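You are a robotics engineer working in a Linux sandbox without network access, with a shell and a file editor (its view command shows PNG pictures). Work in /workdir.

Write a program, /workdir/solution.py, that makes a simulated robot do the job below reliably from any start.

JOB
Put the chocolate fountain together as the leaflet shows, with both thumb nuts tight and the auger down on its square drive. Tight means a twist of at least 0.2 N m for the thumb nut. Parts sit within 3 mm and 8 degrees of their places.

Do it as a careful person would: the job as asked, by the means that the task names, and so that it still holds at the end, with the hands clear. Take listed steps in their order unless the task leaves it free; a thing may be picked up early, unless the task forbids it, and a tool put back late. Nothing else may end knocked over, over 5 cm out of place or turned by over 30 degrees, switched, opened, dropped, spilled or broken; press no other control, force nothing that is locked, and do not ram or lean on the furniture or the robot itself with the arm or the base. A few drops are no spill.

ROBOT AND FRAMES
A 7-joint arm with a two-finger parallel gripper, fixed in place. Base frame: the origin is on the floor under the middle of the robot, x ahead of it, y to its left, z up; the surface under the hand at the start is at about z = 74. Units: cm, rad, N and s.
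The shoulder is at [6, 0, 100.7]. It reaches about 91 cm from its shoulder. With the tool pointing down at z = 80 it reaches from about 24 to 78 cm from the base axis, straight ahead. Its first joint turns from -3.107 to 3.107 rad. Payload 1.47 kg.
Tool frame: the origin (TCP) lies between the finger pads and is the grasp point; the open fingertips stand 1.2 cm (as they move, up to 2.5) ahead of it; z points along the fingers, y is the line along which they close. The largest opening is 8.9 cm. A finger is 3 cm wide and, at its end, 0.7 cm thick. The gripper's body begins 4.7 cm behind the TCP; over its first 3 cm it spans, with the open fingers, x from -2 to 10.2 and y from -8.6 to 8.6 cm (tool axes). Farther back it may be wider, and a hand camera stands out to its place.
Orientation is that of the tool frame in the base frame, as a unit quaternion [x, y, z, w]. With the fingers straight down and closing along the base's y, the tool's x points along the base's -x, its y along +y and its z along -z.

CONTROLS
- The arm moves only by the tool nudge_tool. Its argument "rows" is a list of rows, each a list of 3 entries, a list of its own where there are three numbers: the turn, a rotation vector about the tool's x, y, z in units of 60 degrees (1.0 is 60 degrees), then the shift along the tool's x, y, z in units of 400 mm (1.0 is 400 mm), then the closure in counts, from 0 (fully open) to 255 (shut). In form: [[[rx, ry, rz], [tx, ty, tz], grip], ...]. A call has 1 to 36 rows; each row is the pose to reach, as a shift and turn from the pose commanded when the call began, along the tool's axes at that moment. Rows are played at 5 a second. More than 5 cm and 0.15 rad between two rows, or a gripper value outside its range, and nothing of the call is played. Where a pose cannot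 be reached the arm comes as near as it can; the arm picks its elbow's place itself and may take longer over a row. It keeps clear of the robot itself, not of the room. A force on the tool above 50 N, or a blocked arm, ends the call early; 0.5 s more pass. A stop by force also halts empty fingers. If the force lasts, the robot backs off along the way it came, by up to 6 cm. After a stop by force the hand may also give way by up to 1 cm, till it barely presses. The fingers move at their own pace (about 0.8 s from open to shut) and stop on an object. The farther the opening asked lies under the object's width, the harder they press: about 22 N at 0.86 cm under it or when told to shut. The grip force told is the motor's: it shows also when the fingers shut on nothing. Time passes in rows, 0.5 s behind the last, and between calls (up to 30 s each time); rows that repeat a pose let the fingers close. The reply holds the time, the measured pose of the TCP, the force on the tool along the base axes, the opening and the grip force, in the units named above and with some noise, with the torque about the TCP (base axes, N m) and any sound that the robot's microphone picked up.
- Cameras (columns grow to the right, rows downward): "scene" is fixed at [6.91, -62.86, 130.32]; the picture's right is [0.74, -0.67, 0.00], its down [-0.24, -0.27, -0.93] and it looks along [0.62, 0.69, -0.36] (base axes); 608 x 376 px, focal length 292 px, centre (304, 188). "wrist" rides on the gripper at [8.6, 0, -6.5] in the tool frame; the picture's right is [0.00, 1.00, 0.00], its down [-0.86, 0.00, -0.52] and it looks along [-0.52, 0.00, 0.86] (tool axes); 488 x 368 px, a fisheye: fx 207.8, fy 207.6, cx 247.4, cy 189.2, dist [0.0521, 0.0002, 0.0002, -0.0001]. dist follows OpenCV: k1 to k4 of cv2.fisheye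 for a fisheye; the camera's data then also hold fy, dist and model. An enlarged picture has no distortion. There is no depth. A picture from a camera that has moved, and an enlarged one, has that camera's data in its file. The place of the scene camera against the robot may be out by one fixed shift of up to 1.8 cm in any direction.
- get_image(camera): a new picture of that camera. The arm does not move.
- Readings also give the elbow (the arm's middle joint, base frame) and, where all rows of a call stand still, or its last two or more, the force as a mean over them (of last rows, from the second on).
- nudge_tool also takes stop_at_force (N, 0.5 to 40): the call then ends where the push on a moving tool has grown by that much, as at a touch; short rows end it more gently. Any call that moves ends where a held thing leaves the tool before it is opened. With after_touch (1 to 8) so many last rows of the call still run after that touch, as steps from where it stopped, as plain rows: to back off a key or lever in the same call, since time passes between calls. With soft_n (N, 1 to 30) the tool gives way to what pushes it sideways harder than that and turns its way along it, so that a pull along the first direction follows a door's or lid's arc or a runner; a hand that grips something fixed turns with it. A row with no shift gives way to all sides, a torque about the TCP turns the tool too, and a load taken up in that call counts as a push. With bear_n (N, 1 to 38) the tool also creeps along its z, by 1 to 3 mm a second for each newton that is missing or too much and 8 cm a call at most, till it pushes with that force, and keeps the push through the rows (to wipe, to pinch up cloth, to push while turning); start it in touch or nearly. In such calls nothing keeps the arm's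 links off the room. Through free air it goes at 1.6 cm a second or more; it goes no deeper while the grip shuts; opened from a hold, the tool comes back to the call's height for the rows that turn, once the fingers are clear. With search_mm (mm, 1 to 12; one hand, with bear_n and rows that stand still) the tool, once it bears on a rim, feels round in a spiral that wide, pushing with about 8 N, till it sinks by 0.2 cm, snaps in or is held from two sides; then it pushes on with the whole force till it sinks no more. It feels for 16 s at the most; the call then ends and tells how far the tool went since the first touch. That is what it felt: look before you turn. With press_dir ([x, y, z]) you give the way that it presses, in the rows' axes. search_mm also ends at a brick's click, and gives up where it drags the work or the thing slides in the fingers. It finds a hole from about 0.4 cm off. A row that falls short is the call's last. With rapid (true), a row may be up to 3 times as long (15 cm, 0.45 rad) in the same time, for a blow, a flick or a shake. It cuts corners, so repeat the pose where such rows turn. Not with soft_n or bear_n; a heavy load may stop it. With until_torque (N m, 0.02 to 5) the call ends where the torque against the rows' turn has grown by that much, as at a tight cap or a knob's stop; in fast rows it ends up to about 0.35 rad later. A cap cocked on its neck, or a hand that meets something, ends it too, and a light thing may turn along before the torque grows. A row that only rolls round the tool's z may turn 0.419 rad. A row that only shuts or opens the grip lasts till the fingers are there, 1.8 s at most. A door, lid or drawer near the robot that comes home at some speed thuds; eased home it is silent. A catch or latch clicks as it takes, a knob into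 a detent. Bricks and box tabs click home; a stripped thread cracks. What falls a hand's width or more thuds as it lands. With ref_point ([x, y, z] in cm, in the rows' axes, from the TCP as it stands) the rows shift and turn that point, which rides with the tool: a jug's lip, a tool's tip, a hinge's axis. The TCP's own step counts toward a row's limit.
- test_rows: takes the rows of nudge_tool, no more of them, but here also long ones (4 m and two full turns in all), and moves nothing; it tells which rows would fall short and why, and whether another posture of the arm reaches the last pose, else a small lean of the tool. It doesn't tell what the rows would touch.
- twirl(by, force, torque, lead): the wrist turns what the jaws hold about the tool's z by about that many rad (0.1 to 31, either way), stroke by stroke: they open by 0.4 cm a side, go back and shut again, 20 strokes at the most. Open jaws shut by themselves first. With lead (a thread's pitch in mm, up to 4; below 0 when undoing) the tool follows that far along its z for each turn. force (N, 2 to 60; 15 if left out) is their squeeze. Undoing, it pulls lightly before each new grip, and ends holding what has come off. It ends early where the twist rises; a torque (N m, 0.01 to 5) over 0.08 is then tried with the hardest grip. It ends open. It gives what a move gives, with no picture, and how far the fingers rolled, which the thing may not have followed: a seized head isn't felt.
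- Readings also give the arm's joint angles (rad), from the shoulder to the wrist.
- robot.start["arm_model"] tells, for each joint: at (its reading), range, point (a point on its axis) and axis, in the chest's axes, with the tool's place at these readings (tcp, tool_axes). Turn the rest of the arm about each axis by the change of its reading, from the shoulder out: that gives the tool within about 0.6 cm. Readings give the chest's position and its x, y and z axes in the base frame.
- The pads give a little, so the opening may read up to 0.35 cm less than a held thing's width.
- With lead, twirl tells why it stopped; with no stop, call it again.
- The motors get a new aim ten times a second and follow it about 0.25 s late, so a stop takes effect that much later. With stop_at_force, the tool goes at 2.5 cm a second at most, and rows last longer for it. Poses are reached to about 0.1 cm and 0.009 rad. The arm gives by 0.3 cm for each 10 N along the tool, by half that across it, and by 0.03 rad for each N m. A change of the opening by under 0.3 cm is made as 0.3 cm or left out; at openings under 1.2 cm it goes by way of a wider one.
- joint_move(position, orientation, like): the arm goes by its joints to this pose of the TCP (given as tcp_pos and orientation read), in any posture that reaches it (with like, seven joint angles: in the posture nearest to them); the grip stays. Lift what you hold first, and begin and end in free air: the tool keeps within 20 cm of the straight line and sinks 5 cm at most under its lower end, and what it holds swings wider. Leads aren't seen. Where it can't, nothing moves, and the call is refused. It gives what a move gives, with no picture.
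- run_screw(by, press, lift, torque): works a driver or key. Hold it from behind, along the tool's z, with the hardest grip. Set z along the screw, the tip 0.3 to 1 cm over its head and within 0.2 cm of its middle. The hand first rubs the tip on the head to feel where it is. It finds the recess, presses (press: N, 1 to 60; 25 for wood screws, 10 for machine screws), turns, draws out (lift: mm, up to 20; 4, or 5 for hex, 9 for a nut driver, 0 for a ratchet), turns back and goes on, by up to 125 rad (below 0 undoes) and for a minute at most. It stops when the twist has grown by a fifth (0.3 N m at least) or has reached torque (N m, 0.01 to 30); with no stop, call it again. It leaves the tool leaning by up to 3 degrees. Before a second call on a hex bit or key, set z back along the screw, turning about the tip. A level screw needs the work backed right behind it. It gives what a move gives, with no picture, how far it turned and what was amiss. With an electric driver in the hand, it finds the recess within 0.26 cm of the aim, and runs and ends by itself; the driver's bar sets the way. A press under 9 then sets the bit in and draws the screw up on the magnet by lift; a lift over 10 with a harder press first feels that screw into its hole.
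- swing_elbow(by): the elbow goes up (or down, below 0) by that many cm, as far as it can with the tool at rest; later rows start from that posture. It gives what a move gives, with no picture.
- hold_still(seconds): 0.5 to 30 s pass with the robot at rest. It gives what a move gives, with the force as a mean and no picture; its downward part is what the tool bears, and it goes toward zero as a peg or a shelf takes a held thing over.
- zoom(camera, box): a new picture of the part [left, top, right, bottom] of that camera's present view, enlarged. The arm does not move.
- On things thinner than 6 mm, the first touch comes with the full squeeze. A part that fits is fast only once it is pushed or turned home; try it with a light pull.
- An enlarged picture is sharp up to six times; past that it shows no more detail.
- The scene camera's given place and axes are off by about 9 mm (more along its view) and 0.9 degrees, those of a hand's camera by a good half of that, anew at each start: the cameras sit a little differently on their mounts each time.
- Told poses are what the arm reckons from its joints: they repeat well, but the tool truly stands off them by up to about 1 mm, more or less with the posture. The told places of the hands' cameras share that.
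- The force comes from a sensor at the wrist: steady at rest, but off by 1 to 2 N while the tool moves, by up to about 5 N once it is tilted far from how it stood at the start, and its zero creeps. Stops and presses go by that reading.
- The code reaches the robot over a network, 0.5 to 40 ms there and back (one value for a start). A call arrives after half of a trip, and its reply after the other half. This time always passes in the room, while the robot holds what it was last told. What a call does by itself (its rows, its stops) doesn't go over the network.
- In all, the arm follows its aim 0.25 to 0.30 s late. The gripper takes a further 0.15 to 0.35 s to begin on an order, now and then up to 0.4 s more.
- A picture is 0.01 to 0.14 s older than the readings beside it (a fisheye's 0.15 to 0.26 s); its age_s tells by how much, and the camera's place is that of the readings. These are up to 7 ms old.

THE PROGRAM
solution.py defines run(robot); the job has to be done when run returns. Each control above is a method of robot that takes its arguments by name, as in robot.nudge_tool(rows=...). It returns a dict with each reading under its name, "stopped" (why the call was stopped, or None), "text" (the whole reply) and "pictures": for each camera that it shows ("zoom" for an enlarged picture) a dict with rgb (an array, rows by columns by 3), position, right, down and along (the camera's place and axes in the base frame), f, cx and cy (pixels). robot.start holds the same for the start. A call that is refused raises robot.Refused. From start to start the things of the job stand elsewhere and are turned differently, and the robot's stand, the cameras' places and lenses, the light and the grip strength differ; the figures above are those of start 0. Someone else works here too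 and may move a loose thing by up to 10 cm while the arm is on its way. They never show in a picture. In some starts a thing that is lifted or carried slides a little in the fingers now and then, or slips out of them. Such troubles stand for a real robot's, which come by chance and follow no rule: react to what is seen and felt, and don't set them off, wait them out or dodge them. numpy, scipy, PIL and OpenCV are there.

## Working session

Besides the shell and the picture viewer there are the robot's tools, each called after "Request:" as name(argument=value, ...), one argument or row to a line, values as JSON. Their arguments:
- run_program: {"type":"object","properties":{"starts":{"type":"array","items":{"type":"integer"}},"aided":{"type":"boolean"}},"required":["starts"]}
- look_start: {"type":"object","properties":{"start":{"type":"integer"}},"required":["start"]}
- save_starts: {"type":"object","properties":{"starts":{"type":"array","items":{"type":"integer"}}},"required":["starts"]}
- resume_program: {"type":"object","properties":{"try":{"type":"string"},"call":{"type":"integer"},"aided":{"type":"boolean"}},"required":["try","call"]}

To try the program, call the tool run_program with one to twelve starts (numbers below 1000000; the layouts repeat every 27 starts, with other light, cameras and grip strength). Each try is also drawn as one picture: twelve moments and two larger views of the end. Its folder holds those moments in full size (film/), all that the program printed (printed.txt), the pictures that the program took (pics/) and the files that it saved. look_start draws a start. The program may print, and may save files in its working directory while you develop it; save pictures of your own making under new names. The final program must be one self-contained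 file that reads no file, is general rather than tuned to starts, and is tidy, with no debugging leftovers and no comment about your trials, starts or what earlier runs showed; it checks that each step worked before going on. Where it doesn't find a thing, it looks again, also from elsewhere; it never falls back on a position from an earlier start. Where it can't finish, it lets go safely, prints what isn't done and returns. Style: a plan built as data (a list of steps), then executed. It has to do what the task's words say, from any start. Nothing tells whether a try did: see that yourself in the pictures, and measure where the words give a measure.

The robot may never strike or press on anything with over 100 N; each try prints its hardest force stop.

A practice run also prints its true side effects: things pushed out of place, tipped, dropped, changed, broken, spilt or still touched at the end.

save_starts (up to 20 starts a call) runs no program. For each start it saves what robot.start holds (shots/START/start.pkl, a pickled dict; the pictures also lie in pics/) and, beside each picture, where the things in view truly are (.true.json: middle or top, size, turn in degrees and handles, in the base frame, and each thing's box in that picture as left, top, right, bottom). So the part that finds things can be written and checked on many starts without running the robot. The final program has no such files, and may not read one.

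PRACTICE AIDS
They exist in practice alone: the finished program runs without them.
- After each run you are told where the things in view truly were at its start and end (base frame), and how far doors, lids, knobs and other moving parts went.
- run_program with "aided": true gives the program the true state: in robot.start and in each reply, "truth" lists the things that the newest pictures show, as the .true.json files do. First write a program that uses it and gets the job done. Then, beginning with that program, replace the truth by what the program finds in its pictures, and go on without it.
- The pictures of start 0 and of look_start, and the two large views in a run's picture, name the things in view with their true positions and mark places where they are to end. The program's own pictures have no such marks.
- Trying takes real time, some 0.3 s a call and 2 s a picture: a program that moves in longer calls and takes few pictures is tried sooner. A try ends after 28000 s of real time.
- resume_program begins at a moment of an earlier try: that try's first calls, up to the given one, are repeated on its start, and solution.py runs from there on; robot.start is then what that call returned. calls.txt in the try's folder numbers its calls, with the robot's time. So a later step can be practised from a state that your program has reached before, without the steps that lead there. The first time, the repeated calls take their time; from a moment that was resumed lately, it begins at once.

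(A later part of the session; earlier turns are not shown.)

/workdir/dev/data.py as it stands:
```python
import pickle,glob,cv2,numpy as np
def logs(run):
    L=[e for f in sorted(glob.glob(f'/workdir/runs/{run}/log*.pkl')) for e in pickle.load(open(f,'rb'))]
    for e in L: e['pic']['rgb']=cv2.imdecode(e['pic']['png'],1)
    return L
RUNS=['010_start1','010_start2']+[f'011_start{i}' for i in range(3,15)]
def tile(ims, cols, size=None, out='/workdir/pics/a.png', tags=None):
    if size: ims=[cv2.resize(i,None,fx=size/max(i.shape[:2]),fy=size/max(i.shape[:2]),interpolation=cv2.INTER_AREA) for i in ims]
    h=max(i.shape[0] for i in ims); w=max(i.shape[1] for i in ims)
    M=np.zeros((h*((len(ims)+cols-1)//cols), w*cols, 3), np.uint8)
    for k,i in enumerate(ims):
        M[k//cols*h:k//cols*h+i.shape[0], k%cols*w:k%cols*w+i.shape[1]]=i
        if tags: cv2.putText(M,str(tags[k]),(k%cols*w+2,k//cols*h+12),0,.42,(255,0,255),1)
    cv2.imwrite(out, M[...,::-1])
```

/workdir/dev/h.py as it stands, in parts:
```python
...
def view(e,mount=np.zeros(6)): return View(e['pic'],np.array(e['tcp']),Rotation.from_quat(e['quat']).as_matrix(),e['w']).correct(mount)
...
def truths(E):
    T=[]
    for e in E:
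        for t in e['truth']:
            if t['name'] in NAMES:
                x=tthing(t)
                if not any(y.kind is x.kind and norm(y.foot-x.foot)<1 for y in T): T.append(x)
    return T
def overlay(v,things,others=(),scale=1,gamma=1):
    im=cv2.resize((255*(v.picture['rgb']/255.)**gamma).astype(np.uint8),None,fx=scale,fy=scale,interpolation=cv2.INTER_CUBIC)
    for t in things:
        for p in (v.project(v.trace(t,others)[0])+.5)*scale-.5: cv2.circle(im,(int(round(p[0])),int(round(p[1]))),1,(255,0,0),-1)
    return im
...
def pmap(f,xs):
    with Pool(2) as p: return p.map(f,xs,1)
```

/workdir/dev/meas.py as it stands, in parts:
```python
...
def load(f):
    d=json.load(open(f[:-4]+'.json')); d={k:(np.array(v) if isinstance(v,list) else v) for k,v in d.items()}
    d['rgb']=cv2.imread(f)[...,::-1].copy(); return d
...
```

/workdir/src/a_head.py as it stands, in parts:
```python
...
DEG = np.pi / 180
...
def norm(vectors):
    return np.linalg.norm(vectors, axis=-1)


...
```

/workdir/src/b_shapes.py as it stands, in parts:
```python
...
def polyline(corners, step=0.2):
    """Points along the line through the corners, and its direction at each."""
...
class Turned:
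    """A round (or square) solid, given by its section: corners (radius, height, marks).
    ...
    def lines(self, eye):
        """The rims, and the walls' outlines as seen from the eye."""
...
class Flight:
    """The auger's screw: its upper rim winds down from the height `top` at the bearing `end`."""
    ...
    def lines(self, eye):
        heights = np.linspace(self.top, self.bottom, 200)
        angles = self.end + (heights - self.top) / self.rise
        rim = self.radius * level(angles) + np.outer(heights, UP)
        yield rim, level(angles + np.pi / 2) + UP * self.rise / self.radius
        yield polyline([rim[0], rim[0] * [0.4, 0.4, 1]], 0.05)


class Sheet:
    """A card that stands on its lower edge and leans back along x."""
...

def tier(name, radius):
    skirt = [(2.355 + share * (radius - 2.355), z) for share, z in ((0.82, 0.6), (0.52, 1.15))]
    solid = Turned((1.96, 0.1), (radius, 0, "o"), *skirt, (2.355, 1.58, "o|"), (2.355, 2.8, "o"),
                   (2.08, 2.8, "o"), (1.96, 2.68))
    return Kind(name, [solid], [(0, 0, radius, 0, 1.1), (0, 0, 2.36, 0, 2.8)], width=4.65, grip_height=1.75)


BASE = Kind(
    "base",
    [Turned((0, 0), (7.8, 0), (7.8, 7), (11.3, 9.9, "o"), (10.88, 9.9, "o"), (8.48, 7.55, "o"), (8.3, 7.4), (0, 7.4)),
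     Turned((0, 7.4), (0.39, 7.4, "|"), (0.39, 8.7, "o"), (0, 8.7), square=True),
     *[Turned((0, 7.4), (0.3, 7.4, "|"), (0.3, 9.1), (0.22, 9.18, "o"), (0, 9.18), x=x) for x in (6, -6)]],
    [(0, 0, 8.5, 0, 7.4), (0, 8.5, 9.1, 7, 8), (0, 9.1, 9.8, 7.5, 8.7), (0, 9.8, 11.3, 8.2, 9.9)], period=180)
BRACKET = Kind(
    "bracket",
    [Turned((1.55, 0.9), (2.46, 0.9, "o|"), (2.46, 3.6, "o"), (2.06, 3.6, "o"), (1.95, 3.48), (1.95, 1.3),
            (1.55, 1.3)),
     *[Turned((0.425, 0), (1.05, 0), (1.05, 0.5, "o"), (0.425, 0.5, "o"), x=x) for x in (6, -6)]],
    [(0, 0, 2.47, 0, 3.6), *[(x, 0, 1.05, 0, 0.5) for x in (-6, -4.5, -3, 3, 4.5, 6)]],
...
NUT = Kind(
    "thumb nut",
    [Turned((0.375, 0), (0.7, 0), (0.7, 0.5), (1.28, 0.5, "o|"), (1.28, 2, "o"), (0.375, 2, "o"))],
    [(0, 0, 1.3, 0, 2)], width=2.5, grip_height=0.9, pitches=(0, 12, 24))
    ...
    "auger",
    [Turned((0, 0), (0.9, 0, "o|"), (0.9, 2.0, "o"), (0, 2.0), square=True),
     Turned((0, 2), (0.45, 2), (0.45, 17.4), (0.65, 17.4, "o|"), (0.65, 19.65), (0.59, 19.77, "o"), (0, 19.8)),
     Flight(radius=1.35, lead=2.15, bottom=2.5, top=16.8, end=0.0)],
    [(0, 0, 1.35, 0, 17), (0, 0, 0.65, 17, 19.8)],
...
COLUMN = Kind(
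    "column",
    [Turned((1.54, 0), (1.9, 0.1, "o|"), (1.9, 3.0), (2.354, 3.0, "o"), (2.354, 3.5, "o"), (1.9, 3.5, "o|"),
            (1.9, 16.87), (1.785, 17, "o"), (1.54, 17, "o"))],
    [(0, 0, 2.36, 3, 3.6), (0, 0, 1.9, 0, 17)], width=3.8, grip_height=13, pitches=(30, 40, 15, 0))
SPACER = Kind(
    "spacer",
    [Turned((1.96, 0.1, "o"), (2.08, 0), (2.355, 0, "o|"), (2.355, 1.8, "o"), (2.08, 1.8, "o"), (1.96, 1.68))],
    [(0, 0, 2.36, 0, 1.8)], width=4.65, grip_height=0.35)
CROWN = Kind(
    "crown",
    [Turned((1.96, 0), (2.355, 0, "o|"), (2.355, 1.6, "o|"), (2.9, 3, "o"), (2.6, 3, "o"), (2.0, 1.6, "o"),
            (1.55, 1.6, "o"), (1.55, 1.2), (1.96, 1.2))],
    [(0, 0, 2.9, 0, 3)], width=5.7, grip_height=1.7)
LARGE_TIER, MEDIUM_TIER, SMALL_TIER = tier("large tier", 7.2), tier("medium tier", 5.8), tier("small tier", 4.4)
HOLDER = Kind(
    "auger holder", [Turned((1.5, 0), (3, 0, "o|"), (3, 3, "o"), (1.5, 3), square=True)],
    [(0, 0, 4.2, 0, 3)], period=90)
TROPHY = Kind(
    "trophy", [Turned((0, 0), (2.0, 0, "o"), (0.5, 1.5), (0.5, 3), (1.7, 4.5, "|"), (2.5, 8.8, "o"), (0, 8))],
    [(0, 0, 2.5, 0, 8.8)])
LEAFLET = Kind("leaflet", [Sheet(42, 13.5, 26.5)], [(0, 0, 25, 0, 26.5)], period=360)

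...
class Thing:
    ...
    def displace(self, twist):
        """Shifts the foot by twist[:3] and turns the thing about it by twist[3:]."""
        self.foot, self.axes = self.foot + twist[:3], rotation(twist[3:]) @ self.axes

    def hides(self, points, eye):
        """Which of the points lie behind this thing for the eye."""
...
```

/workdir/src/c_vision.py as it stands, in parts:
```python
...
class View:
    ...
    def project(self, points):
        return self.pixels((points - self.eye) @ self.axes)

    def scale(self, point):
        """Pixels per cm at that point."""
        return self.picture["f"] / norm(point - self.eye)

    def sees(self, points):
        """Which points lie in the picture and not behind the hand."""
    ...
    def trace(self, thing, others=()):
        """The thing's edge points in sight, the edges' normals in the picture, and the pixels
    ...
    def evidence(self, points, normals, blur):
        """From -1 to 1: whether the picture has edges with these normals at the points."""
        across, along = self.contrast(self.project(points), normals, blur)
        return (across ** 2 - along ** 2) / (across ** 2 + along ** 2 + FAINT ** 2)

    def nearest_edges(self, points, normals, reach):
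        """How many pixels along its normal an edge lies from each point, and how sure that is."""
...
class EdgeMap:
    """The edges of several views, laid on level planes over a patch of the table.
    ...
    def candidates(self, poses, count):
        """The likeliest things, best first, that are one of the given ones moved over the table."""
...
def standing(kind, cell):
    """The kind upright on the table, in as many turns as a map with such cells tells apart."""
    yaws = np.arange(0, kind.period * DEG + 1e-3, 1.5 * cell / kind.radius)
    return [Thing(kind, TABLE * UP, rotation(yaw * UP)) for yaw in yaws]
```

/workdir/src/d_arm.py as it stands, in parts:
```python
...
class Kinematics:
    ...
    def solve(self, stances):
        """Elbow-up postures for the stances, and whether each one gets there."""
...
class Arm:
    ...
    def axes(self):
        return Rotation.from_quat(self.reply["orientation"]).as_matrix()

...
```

```bash
cd /workdir/dev; cat > t11.py <<'EOF'
from h import *
MS=pickle.load(open('mounts.pkl','rb'))
S=[]
for r in RUNS[3:11]:
    for e in logs(r):
        if e['tag'] in('hover white auger','hoverfoot white auger','held white auger','done white auger') and 'model' not in e['pic']:
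            S.append((view(e,MS[r]),[t for t in truths([e]) if t.kind is AUGER][0]))
res=[]
for lead in np.r_[np.arange(1.9,2.5,.025),-np.arange(1.9,2.5,.025)]:
    for end in np.arange(0,360,15):
        P,T=next(Flight(1.35,lead,3,16.5,end*DEG).lines(None)); sc=0
        for v,t in S[::1]:
            W=P@t.axes.T+t.foot; uv=v.project(W); d=v.project(W+.01*T@t.axes.T)-uv; n=d[:,::-1]*[1,-1]/(norm(d)[:,None]+1e-9)
            near=((W-t.foot)[:,:2]@(v.eye-t.foot)[:2]>0)&(uv>4).all(1)&(uv<v.size-5).all(1)
            sc+=(v.evidence(W[None],n,3)[0]*near).sum()
        res.append((round(sc),round(lead,3),end))
print(sorted(res)[::-1][:8])
EOF
python3 t11.py
```

```text
[(693, np.float64(2.15), np.int64(240)), (681, np.float64(2.125), np.int64(255)), (676, np.float64(2.175), np.int64(225)), (673, np.float64(2.175), np.int64(240)), (663, np.float64(2.15), np.int64(255)), (660, np.float64(2.1), np.int64(270)), (656, np.float64(2.2), np.int64(225)), (654, np.float64(2.125), np.int64(270))]
```

```bash
cd /workdir/dev; cat > dimf.py <<'EOF'
from h import *
MS=pickle.load(open('mounts.pkl','rb'))
def samples(kind,tags,runs=RUNS,fish=False):
    S=[]
    for r in runs:
        for e in logs(r):
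            if e['tag'] in tags and ('model' in e['pic'])==fish:
                T=sorted([t for t in truths([e]) if t.kind is kind],key=lambda t:norm(t.foot-e['tcp']))
                if T: S.append((view(e,MS[r]),T[0]))
    return S
def dimfit(S,make,dims,reaches=np.geomspace(.3,.05,12),sig=.15):
    keys=list(dims); x0=np.array([dims[k] for k in keys],float); x=x0.copy(); tw=np.diag([.08,.08,.08,.003,.003,.01]); st=np.zeros((len(S),6))
    def mk(x):
        m=make(**dict(zip(keys,x))); return replace(S[0][1].kind,solids=m[0],edges=m[1]) if isinstance(m,tuple) else replace(S[0][1].kind,solids=m)
    def raw(k,eye): return [np.vstack(p) for p in zip(*([l for s in k.solids for l in s.lines(eye)]+k.edges))]
    for rc in reaches:
        K=mk(x); KD=[mk(x+1e-6*e) for e in np.eye(len(x))]; n=len(x)+6*len(S); H=np.eye(n); b=-np.r_[(x-x0)/sig,st.ravel()]
        for i,(v,t) in enumerate(S):
            t.kind=K; eye=(v.eye-t.foot)@t.axes; P,T=raw(K,eye); W=P@t.axes.T+t.foot
            vis=~t.hides(W,v.eye)&v.sees(W); pts,nr,g=v.trace(t)
            if not len(pts): continue
            px=max(2,rc*v.scale(pts.mean(0))); d,w=v.nearest_edges(pts,nr,px); w=w/(1+(3*d/px)**2)*.2
            J=np.zeros((len(pts),n))
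            for k,kd in enumerate(KD):
                P2=raw(kd,eye)[0]
                if len(P2)==len(P): J[:,k]=((P2-P)[vis]@t.axes.T*g).sum(1)/1e-6*sig
            J[:,len(x)+6*i:len(x)+6*i+6]=np.hstack([g,np.cross(pts-t.foot,g)])@tw.T
            H+=J.T@(J*w[:,None]); b+=J.T@(w*d)
        dx=np.linalg.solve(H,b); x+=dx[:len(x)]*sig; st+=dx[len(x):].reshape(-1,6)
        for (v,t),c in zip(S,dx[len(x):].reshape(-1,6)): t.displace(c@tw)
    print(K.name,{k:round(float(a),3) for k,a in zip(keys,x)},(st@tw).mean(0),(st@tw).std(0),flush=True)
    return [overlay(v,[t],gamma=.7) for v,t in S]
EOF
cat > t12.py <<'EOF'
from dimf import *
def a(_):
    S=samples(AUGER,('hover white auger','held white auger','done white auger'),RUNS[3:12])
    return dimfit(S,lambda s,zs,zk,rk,rt,zt,R,lead,top,end:[Turned((0,0),(s,0,"o|"),(s,zs,"o"),(0,zs),square=True),Turned((0,2),(.45,2),(.45,zk),(rk,zk,"o|"),(rk,19.65),(rt,zt,"o"),(0,19.8)),Flight(R,lead,2.5,top,end)],dict(s=.9,zs=2.01,zk=17.4,rk=.65,rt=.59,zt=19.77,R=1.35,lead=2.15,top=17.19,end=0))[3:9]
def c(_):
    S=samples(COLUMN,('hover steel column','hoverfoot steel column','held steel column','heldall steel column','target large tier'),RUNS[3:10])
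    return dimfit(S,lambda ro,z0,z1,z2,rc,rt,ri,zt:[Turned((1.54,0),(ro,z0,"o|"),(ro,z1),(rc,z1,"o"),(rc,z2,"o"),(ro,z2,"o|"),(ro,zt,'o'),(rt,17,"o"),(ri,17,"o"))],dict(ro=1.9,z0=.1,z1=3.1,z2=3.6,rc=2.354,rt=1.785,ri=1.54,zt=16.87))[:4]
def h(_):
    S=samples(HOLDER,('hoverfoot white auger',),RUNS[3:10])
    o=dimfit(S,lambda a,z,r:[Turned((1.5,0),(a,0,"o|"),(a,z,"o"),(1.5,z),square=True),Turned((r,1),(2,1),(2,z),(r,z,'o'))],dict(a=3,z=3,r=1.55))[:1]
    S=samples(TROPHY,('survey','hover column bracket','hover small tier','lift column bracket'),RUNS[:10],True)
    ims=dimfit(S,lambda rf,r1,rt:[Turned((0,0),(rf,0,"o"),(.5,1.5),(.5,3),(r1,4.5,"|"),(rt,8.8,"o"),(0,8))],dict(rf=2.01,r1=1.7,rt=2.51),np.geomspace(.6,.2,8))
    k=np.argmax([v.scale(t.foot)*len(v.trace(t)[0]) for v,t in S]); o.append(ims[k])
    S=samples(LEAFLET,('survey',),RUNS[:10],True)
    o+=dimfit(S,lambda w,b:[Sheet(w,b,26.5)],dict(w=42.01,b=13.5),np.geomspace(3,.3,12),1)[3:4]
    return o
def r(_):
    o=dimfit(samples(SPACER,('hover black spacer','held black spacer','open black spacer'),RUNS[3:9]),lambda ro,ri,rb,z0,z1,ch:[Turned((rb,.1,"o"),(2.08,0),(ro,z0,"o|"),(ro,z1,"o"),(ri,1.8,"o"),(rb,ch,'o'))],dict(ro=2.355,ri=2.08,rb=1.96,z0=0,z1=1.8,ch=1.68))[2:3]
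    o+=dimfit(samples(CROWN,('hover steel crown','held steel crown','open steel crown','done steel crown'),RUNS[3:9]),lambda ro,zw,rt,ri,r2,z2,rl,zl:[Turned((1.96,0),(ro,0,"o|"),(ro,zw,"o|"),(rt,3,"o"),(ri,3,"o"),(r2,z2,"o"),(rl,zl,"o"),(1.55,1.2),(1.96,1.2))],dict(ro=2.355,zw=1.6,rt=2.9,ri=2.6,r2=2.01,z2=1.6,rl=1.55,zl=1.6))[3:4]
    o+=dimfit(samples(NUT,('hover thumb nut','held thumb nut','open thumb nut'),RUNS[3:9]),lambda ro,z0,z1,rh:[Turned((.375,0),(.7,0),(.7,z0),(ro,z0,"o|"),(ro,z1,"o"),(rh,2,"o"))],dict(ro=1.28,z0=.5,z1=2,rh=.375))[2:3]
    for k,n in ((LARGE_TIER,'large'),(MEDIUM_TIER,'medium'),(SMALL_TIER,'small')):
        R=k.radius
        o+=dimfit(samples(k,[f'{a} {n} tier' for a in ('hover','held','open','done')],RUNS[3:9]),lambda Rs,z0,ro,zh,ri,z1:[Turned((1.96,.1),(Rs,z0,"o"),(2.355+.82*(R-2.355),.6),(2.355+.52*(R-2.355),1.15),(ro,zh,"o|"),(ro,z1,"o"),(ri,2.8,"o"),(1.96,2.68))],dict(Rs=R,z0=0.01,ro=2.355,zh=1.58,ri=2.08,z1=2.8))[2:3]
    return o
def f(g): return g(0)
tile(sum(pmap(f,[r,a,c,h]),[]),5,380)
EOF
time python3 t12.py
```

```text
spacer {'ro': 2.356, 'ri': 2.085, 'rb': 1.959, 'z0': -0.01, 'z1': 1.797, 'ch': 1.678} [ 0.035 -0.007  0.033  0.     0.    -0.   ] [0.047 0.03  0.063 0.001 0.001 0.   ]
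auger {'s': 0.908, 'zs': 1.931, 'zk': 17.448, 'rk': 0.648, 'rt': 0.631, 'zt': 19.758, 'R': 1.354, 'lead': 2.152, 'top': 17.23, 'end': 0.015} [ 0.023  0.015  0.009  0.     0.    -0.   ] [0.073 0.06  0.037 0.001 0.001 0.002]
crown {'ro': 2.357, 'zw': 1.601, 'rt': 2.903, 'ri': 2.596, 'r2': 2.001, 'z2': 1.599, 'rl': 1.565, 'zl': 1.56} [-0.046  0.009  0.035 -0.     0.    -0.   ] [0.045 0.041 0.076 0.    0.001 0.   ]
column {'ro': 1.907, 'z0': 0.107, 'z1': 3.086, 'z2': 3.594, 'rc': 2.36, 'rt': 1.786, 'ri': 1.547, 'zt': 16.868} [ 0.026 -0.021  0.022  0.     0.    -0.   ] [0.057 0.051 0.044 0.001 0.001 0.   ]
thumb nut {'ro': 1.256, 'z0': 0.65, 'z1': 2.047, 'rh': 0.329} [-0.017 -0.015  0.012  0.    -0.     0.   ] [0.049 0.068 0.044 0.    0.    0.   ]
auger holder {'a': 2.963, 'z': 2.959, 'r': 1.532} [ 0.024 -0.005  0.006  0.     0.    -0.   ] [0.082 0.046 0.024 0.    0.    0.002]
large tier {'Rs': 7.231, 'z0': -0.005, 'ro': 2.353, 'zh': 1.592, 'ri': 2.077, 'z1': 2.799} [-0.033 -0.021  0.018 -0.     0.    -0.   ] [0.036 0.059 0.072 0.    0.001 0.   ]
medium tier {'Rs': 5.826, 'z0': -0.015, 'ro': 2.36, 'zh': 1.596, 'ri': 2.081, 'z1': 2.798} [-0.026 -0.023  0.03   0.     0.     0.   ] [0.042 0.041 0.076 0.001 0.001 0.   ]
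trophy {'rf': 2.156, 'r1': 1.983, 'rt': 2.364} [ 0.    -0.01   0.004  0.     0.     0.   ] [0.026 0.032 0.022 0.    0.    0.   ]
small tier {'Rs': 4.414, 'z0': -0.012, 'ro': 2.357, 'zh': 1.507, 'ri': 2.084, 'z1': 2.801} [ 0.049 -0.034  0.037  0.    -0.     0.   ] [0.056 0.062 0.046 0.001 0.001 0.   ]
leaflet {'w': 42.149, 'b': 14.432} [ 0.025  0.016  0.011 -0.     0.     0.002] [0.029 0.014 0.007 0.    0.    0.003]
real	0m33.851s
user	1m0.644s
sys	0m5.056s
```

View /workdir/pics/a.png

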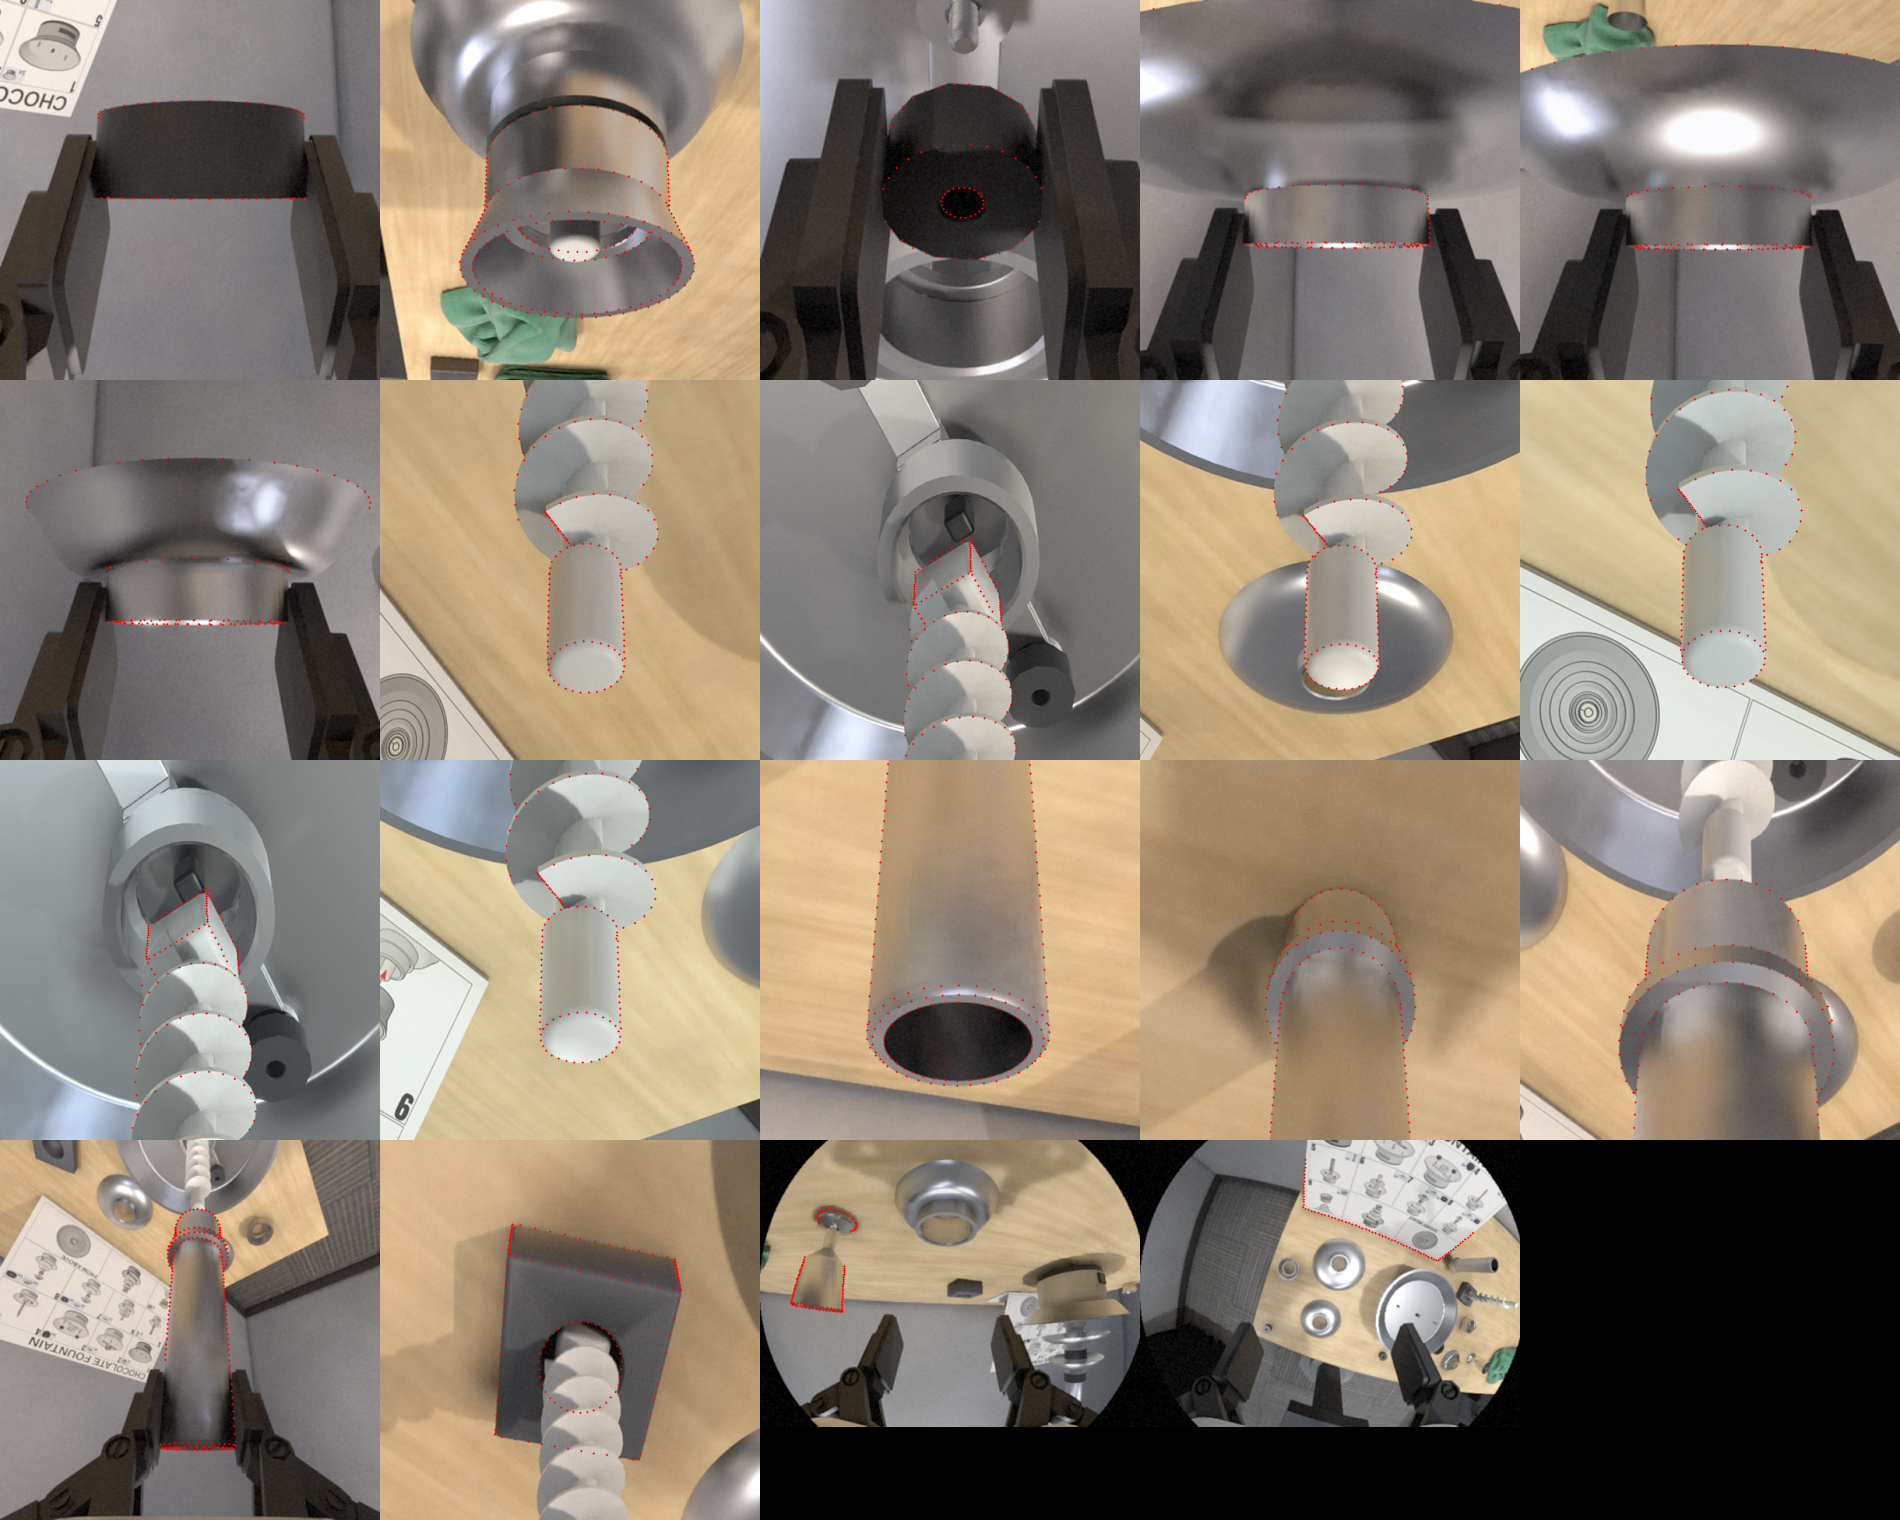

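```bash
cd /workdir/dev; python3 - <<'EOF'
s=open('../src/b_shapes.py').read()
s=s.replace('(0.9, 0, "o|"), (0.9, 2.0, "o"), (0, 2.0)','(0.91, 0, "o|"), (0.91, 1.93, "o"), (0, 1.93)')
s=s.replace('(0.45, 17.4), (0.65, 17.4, "o|"), (0.65, 19.65), (0.59, 19.77, "o")','(0.45, 17.45), (0.65, 17.45, "o|"), (0.65, 19.65), (0.63, 19.76, "o")')
s=s.replace('radius=1.35, lead=2.15, bottom=2.5, top=16.8, end=0.0','radius=1.354, lead=2.152, bottom=2.5, top=17.23, end=0.015')
s=s.replace('(1.9, 0.1, "o|"), (1.9, 3.0), (2.354, 3.0, "o"), (2.354, 3.5, "o"), (1.9, 3.5, "o|")','(1.905, 0.11, "o|"), (1.905, 3.09), (2.36, 3.09, "o"), (2.36, 3.6, "o"), (1.905, 3.6, "o|")').replace('(1.9, 16.87), (1.785, 17, "o"), (1.54, 17, "o")','(1.905, 16.87, "o"), (1.785, 17, "o"), (1.547, 17, "o")')
s=s.replace('(1.55, 1.6, "o"), (1.55, 1.2)','(1.56, 1.57, "o"), (1.56, 1.2)').replace('(2.355, 1.58, "o|")','(2.355, hub, "o|")').replace('def tier(name, radius)','def tier(name, radius, hub)')
s=s.replace('LARGE_TIER, MEDIUM_TIER, SMALL_TIER = tier("large tier", 7.2), tier("medium tier", 5.8), tier("small tier", 4.4)','LARGE_TIER = tier("large tier", 7.23, 1.6)\nMEDIUM_TIER = tier("medium tier", 5.83, 1.6)\nSMALL_TIER = tier("small tier", 4.42, 1.5)')
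s=s.replace('(2.0, 0, "o"), (0.5, 1.5), (0.5, 3), (1.7, 4.5, "|"), (2.5, 8.8, "o")','(2.16, 0, "o"), (0.5, 1), (0.5, 3), (1.98, 4.5, "|"), (2.36, 8.8, "o")').replace('Sheet(42, 13.5, 26.5)','Sheet(42.1, 14.4, 26.5)').replace('(3, 0, "o|"), (3, 3, "o")','(2.96, 0, "o|"), (2.96, 2.96, "o")')
open('../src/b_shapes.py','w').write(s)
EOF
cat > t13.py <<'EOF'
from dimf import *
def n(_):
    dimfit(samples(NUT,('hover thumb nut','held thumb nut','open thumb nut','done thumb nut'),RUNS[3:12]),lambda ro,z0,rh:[Turned((.375,0),(.7,0),(.7,z0),(ro,z0,"o|"),(ro,2,"o"),(rh,2,"o"))],dict(ro=1.26,z0=.6,rh=.35))
    dimfit(samples(BRACKET,[f'{a} column bracket' for a in ('hover','held','open','target','done')],RUNS[3:10]),lambda ro,zb,ri,L,rh,re,t,hw:([Turned((1.55,.9),(ro,zb,"o|"),(ro,3.6,"o"),(ri,3.6,"o"),(1.95,3.48),(1.95,1.3),(1.55,1.3))]+[Turned((rh,0),(re,0),(re,t,"o"),(rh,t,"o"),x=x) for x in (L,-L)],[polyline([(2.9*x,y,t),(5.1*x,y,t)]) for x in (1,-1) for y in (hw,-hw)]),dict(ro=2.46,zb=.9,ri=2.06,L=6,rh=.425,re=1.05,t=.5,hw=.8))
def b(_):
    return dimfit(samples(BASE,('survey base','target thumb nut','target white auger','target column bracket'),RUNS[3:9]),lambda ro,ri,rf,zf,a,zd,rs,rt,zs,L:[Turned((0,0),(7.8,0),(7.8,7),(ro,9.9,"o"),(ri,9.9,"o"),(rf,zf,"o"),(8.3,7.4),(0,7.4)),Turned((0,7.4),(a,7.4,"|"),(a,zd,"o"),(0,8.7),square=True)]+[Turned((0,7.4),(rs,7.4,"|"),(rs,9.1),(rt,zs,"o"),(0,zs),x=x) for x in (L,-L)],dict(ro=11.3,ri=10.88,rf=8.48,zf=7.55,a=.39,zd=8.7,rs=.3,rt=.22,zs=9.18,L=6))
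def f(g): g(0)
pmap(f,[n,b])
EOF
python3 t13.py
cat > t14.py <<'EOF'
from dimf import *
def one(r):
    L=logs(r); E=[e for e in L if e['tag']=='survey']; V=[view(e,MS[r]) for e in E]; T=truths(E); tb=[t for t in T if t.kind is BASE][0]; t0=time.time()
    M=EdgeMap(V,(10,-60),(105,75),0.6); s=r[4:]+' '
    for k in (LEAFLET,LARGE_TIER,MEDIUM_TIER,SMALL_TIER,BRACKET,HOLDER,COLUMN,TROPHY,CROWN,SPACER,NUT):
        c=M.candidates(standing(k,M.cell),20); tt=[t for t in T if t.kind is k]
        good=[x.score for x in c if min(norm(x.foot-t.foot) for t in tt)<(2 if k is LEAFLET else .6)]
        bad=[x for x in c if min(norm(x.foot-t.foot) for t in tt)>2]; free=[x.score for x in bad if all(norm(x.foot-t.foot)>t.kind.radius for t in T if t.kind is not LEAFLET)]
        s+=f'{k.name[:3]} {100*min(good[:len(tt)]) if len(good)>=len(tt) else 0:2.0f}/{100*bad[0].score:2.0f}/{100*max(free+[0]):2.0f} '
        if k is LEAFLET: M=EdgeMap(V,(12,-60),(95,68),0.2,[tb,c[0]])
    print(s,f'{time.time()-t0:.0f}',flush=True)
pmap(one,RUNS)
EOF
python3 t14.py
```

```text
thumb nut {'ro': 1.261, 'z0': 0.596, 'rh': 0.368} [-0.005 -0.015  0.042  0.    -0.     0.   ] [0.076 0.085 0.043 0.    0.    0.   ]
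bracket {'ro': 2.458, 'zb': 1.182, 'ri': 2.06, 'L': 6.023, 'rh': 0.429, 're': 1.056, 't': 0.487, 'hw': 0.779} [0.039 0.033 0.045 0.    0.    0.001] [0.066 0.051 0.047 0.001 0.001 0.005]
base {'ro': 11.316, 'ri': 10.81, 'rf': 8.537, 'zf': 7.484, 'a': 0.361, 'zd': 8.602, 'rs': 0.297, 'rt': 0.199, 'zs': 9.106, 'L': 6.013} [ 0.008  0.009  0.034  0.     0.    -0.   ] [0.067 0.07  0.041 0.001 0.001 0.004]
start1 lea 52/45/45 lar 62/30/11 med 65/40/12 sma 54/48/15 bra 44/15/14 aug 56/34/25 col 59/26/26 tro 68/36/24 cro 59/42/18 spa 69/41/17 thu 59/31/18  14
start2 lea 55/48/48 lar 56/26/14 med 62/38/14 sma 52/44/14 bra 41/14/14 aug 49/28/25 col 48/23/20 tro 66/24/24 cro 53/38/19 spa 65/37/25 thu 54/24/18  15
start3 lea 55/47/47 lar 55/28/12 med 61/37/12 sma 57/48/12 bra 42/17/17 aug 44/31/24 col 45/29/29 tro 70/25/20 cro 59/39/17 spa 60/39/19 thu 56/25/19  14
start4 lea 61/48/48 lar 55/27/15 med 43/36/16 sma 55/34/19 bra 39/17/17 aug 44/33/24 col 50/23/22 tro 58/30/29 cro 56/37/20 spa 61/39/25 thu 51/25/24  14
start5 lea 62/46/46 lar 55/28/11 med 63/36/12 sma 58/47/14 bra 40/15/15 aug 56/32/25 col 52/25/25 tro 59/30/23 cro 50/42/16 spa 63/41/17 thu 48/26/21  15
start6 lea 53/45/45 lar 62/28/10 med 60/38/12 sma 58/44/16 bra 42/16/14 aug 56/29/27 col 55/39/20 tro 63/27/21 cro 55/41/19 spa 68/42/17 thu 61/31/20  14
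start7 lea 55/46/46 lar 50/26/ 0 med 57/32/13 sma 55/39/15 bra 39/16/16 aug 49/28/25 col 51/25/22 tro 62/26/23 cro 51/38/18 spa 59/38/18 thu 52/25/17  14
start8 lea 57/47/47 lar 57/29/13 med 58/40/13 sma 59/43/17 bra 46/17/16 aug 56/30/27 col 51/25/25 tro 63/33/27 cro 56/40/18 spa 52/41/19 thu 38/29/18  14
start9 lea 48/46/46 lar 58/25/12 med 61/38/12 sma 49/43/15 bra 39/14/14 aug 40/32/24 col 50/34/24 tro 63/34/24 cro 54/40/16 spa 67/38/17 thu 59/25/19  15
start10 lea 53/44/44 lar 57/26/10 med 59/39/13 sma 55/44/12 bra 39/15/15 aug 38/33/25 col 47/25/23 tro 68/24/22 cro 50/40/17 spa 53/41/18 thu 53/31/31  15
start11 lea 58/43/43 lar 59/28/12 med 57/38/13 sma 61/40/14 bra 44/16/14 aug 58/33/25 col 55/22/22 tro 62/27/20 cro 49/45/18 spa 45/40/18 thu 50/27/16  14
start12 lea 55/44/44 lar 51/29/16 med 55/35/14 sma 45/44/18 bra 41/20/16 aug 50/31/25 col 47/26/26 tro 61/28/24 cro 48/37/17 spa 49/41/19 thu 45/30/19  15
start13 lea 59/46/46 lar 62/31/11 med 65/40/15 sma 57/50/13 bra 48/17/15 aug 54/30/25 col 55/23/23 tro 66/29/22 cro 45/41/16 spa 55/40/16 thu 45/24/19  14
start14 lea 58/49/49 lar 57/32/12 med 62/38/11 sma 56/47/14 bra 45/16/15 aug 47/29/27 col 54/22/22 tro 61/25/25 cro 50/43/16 spa 57/40/17 thu 51/27/19  14
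```

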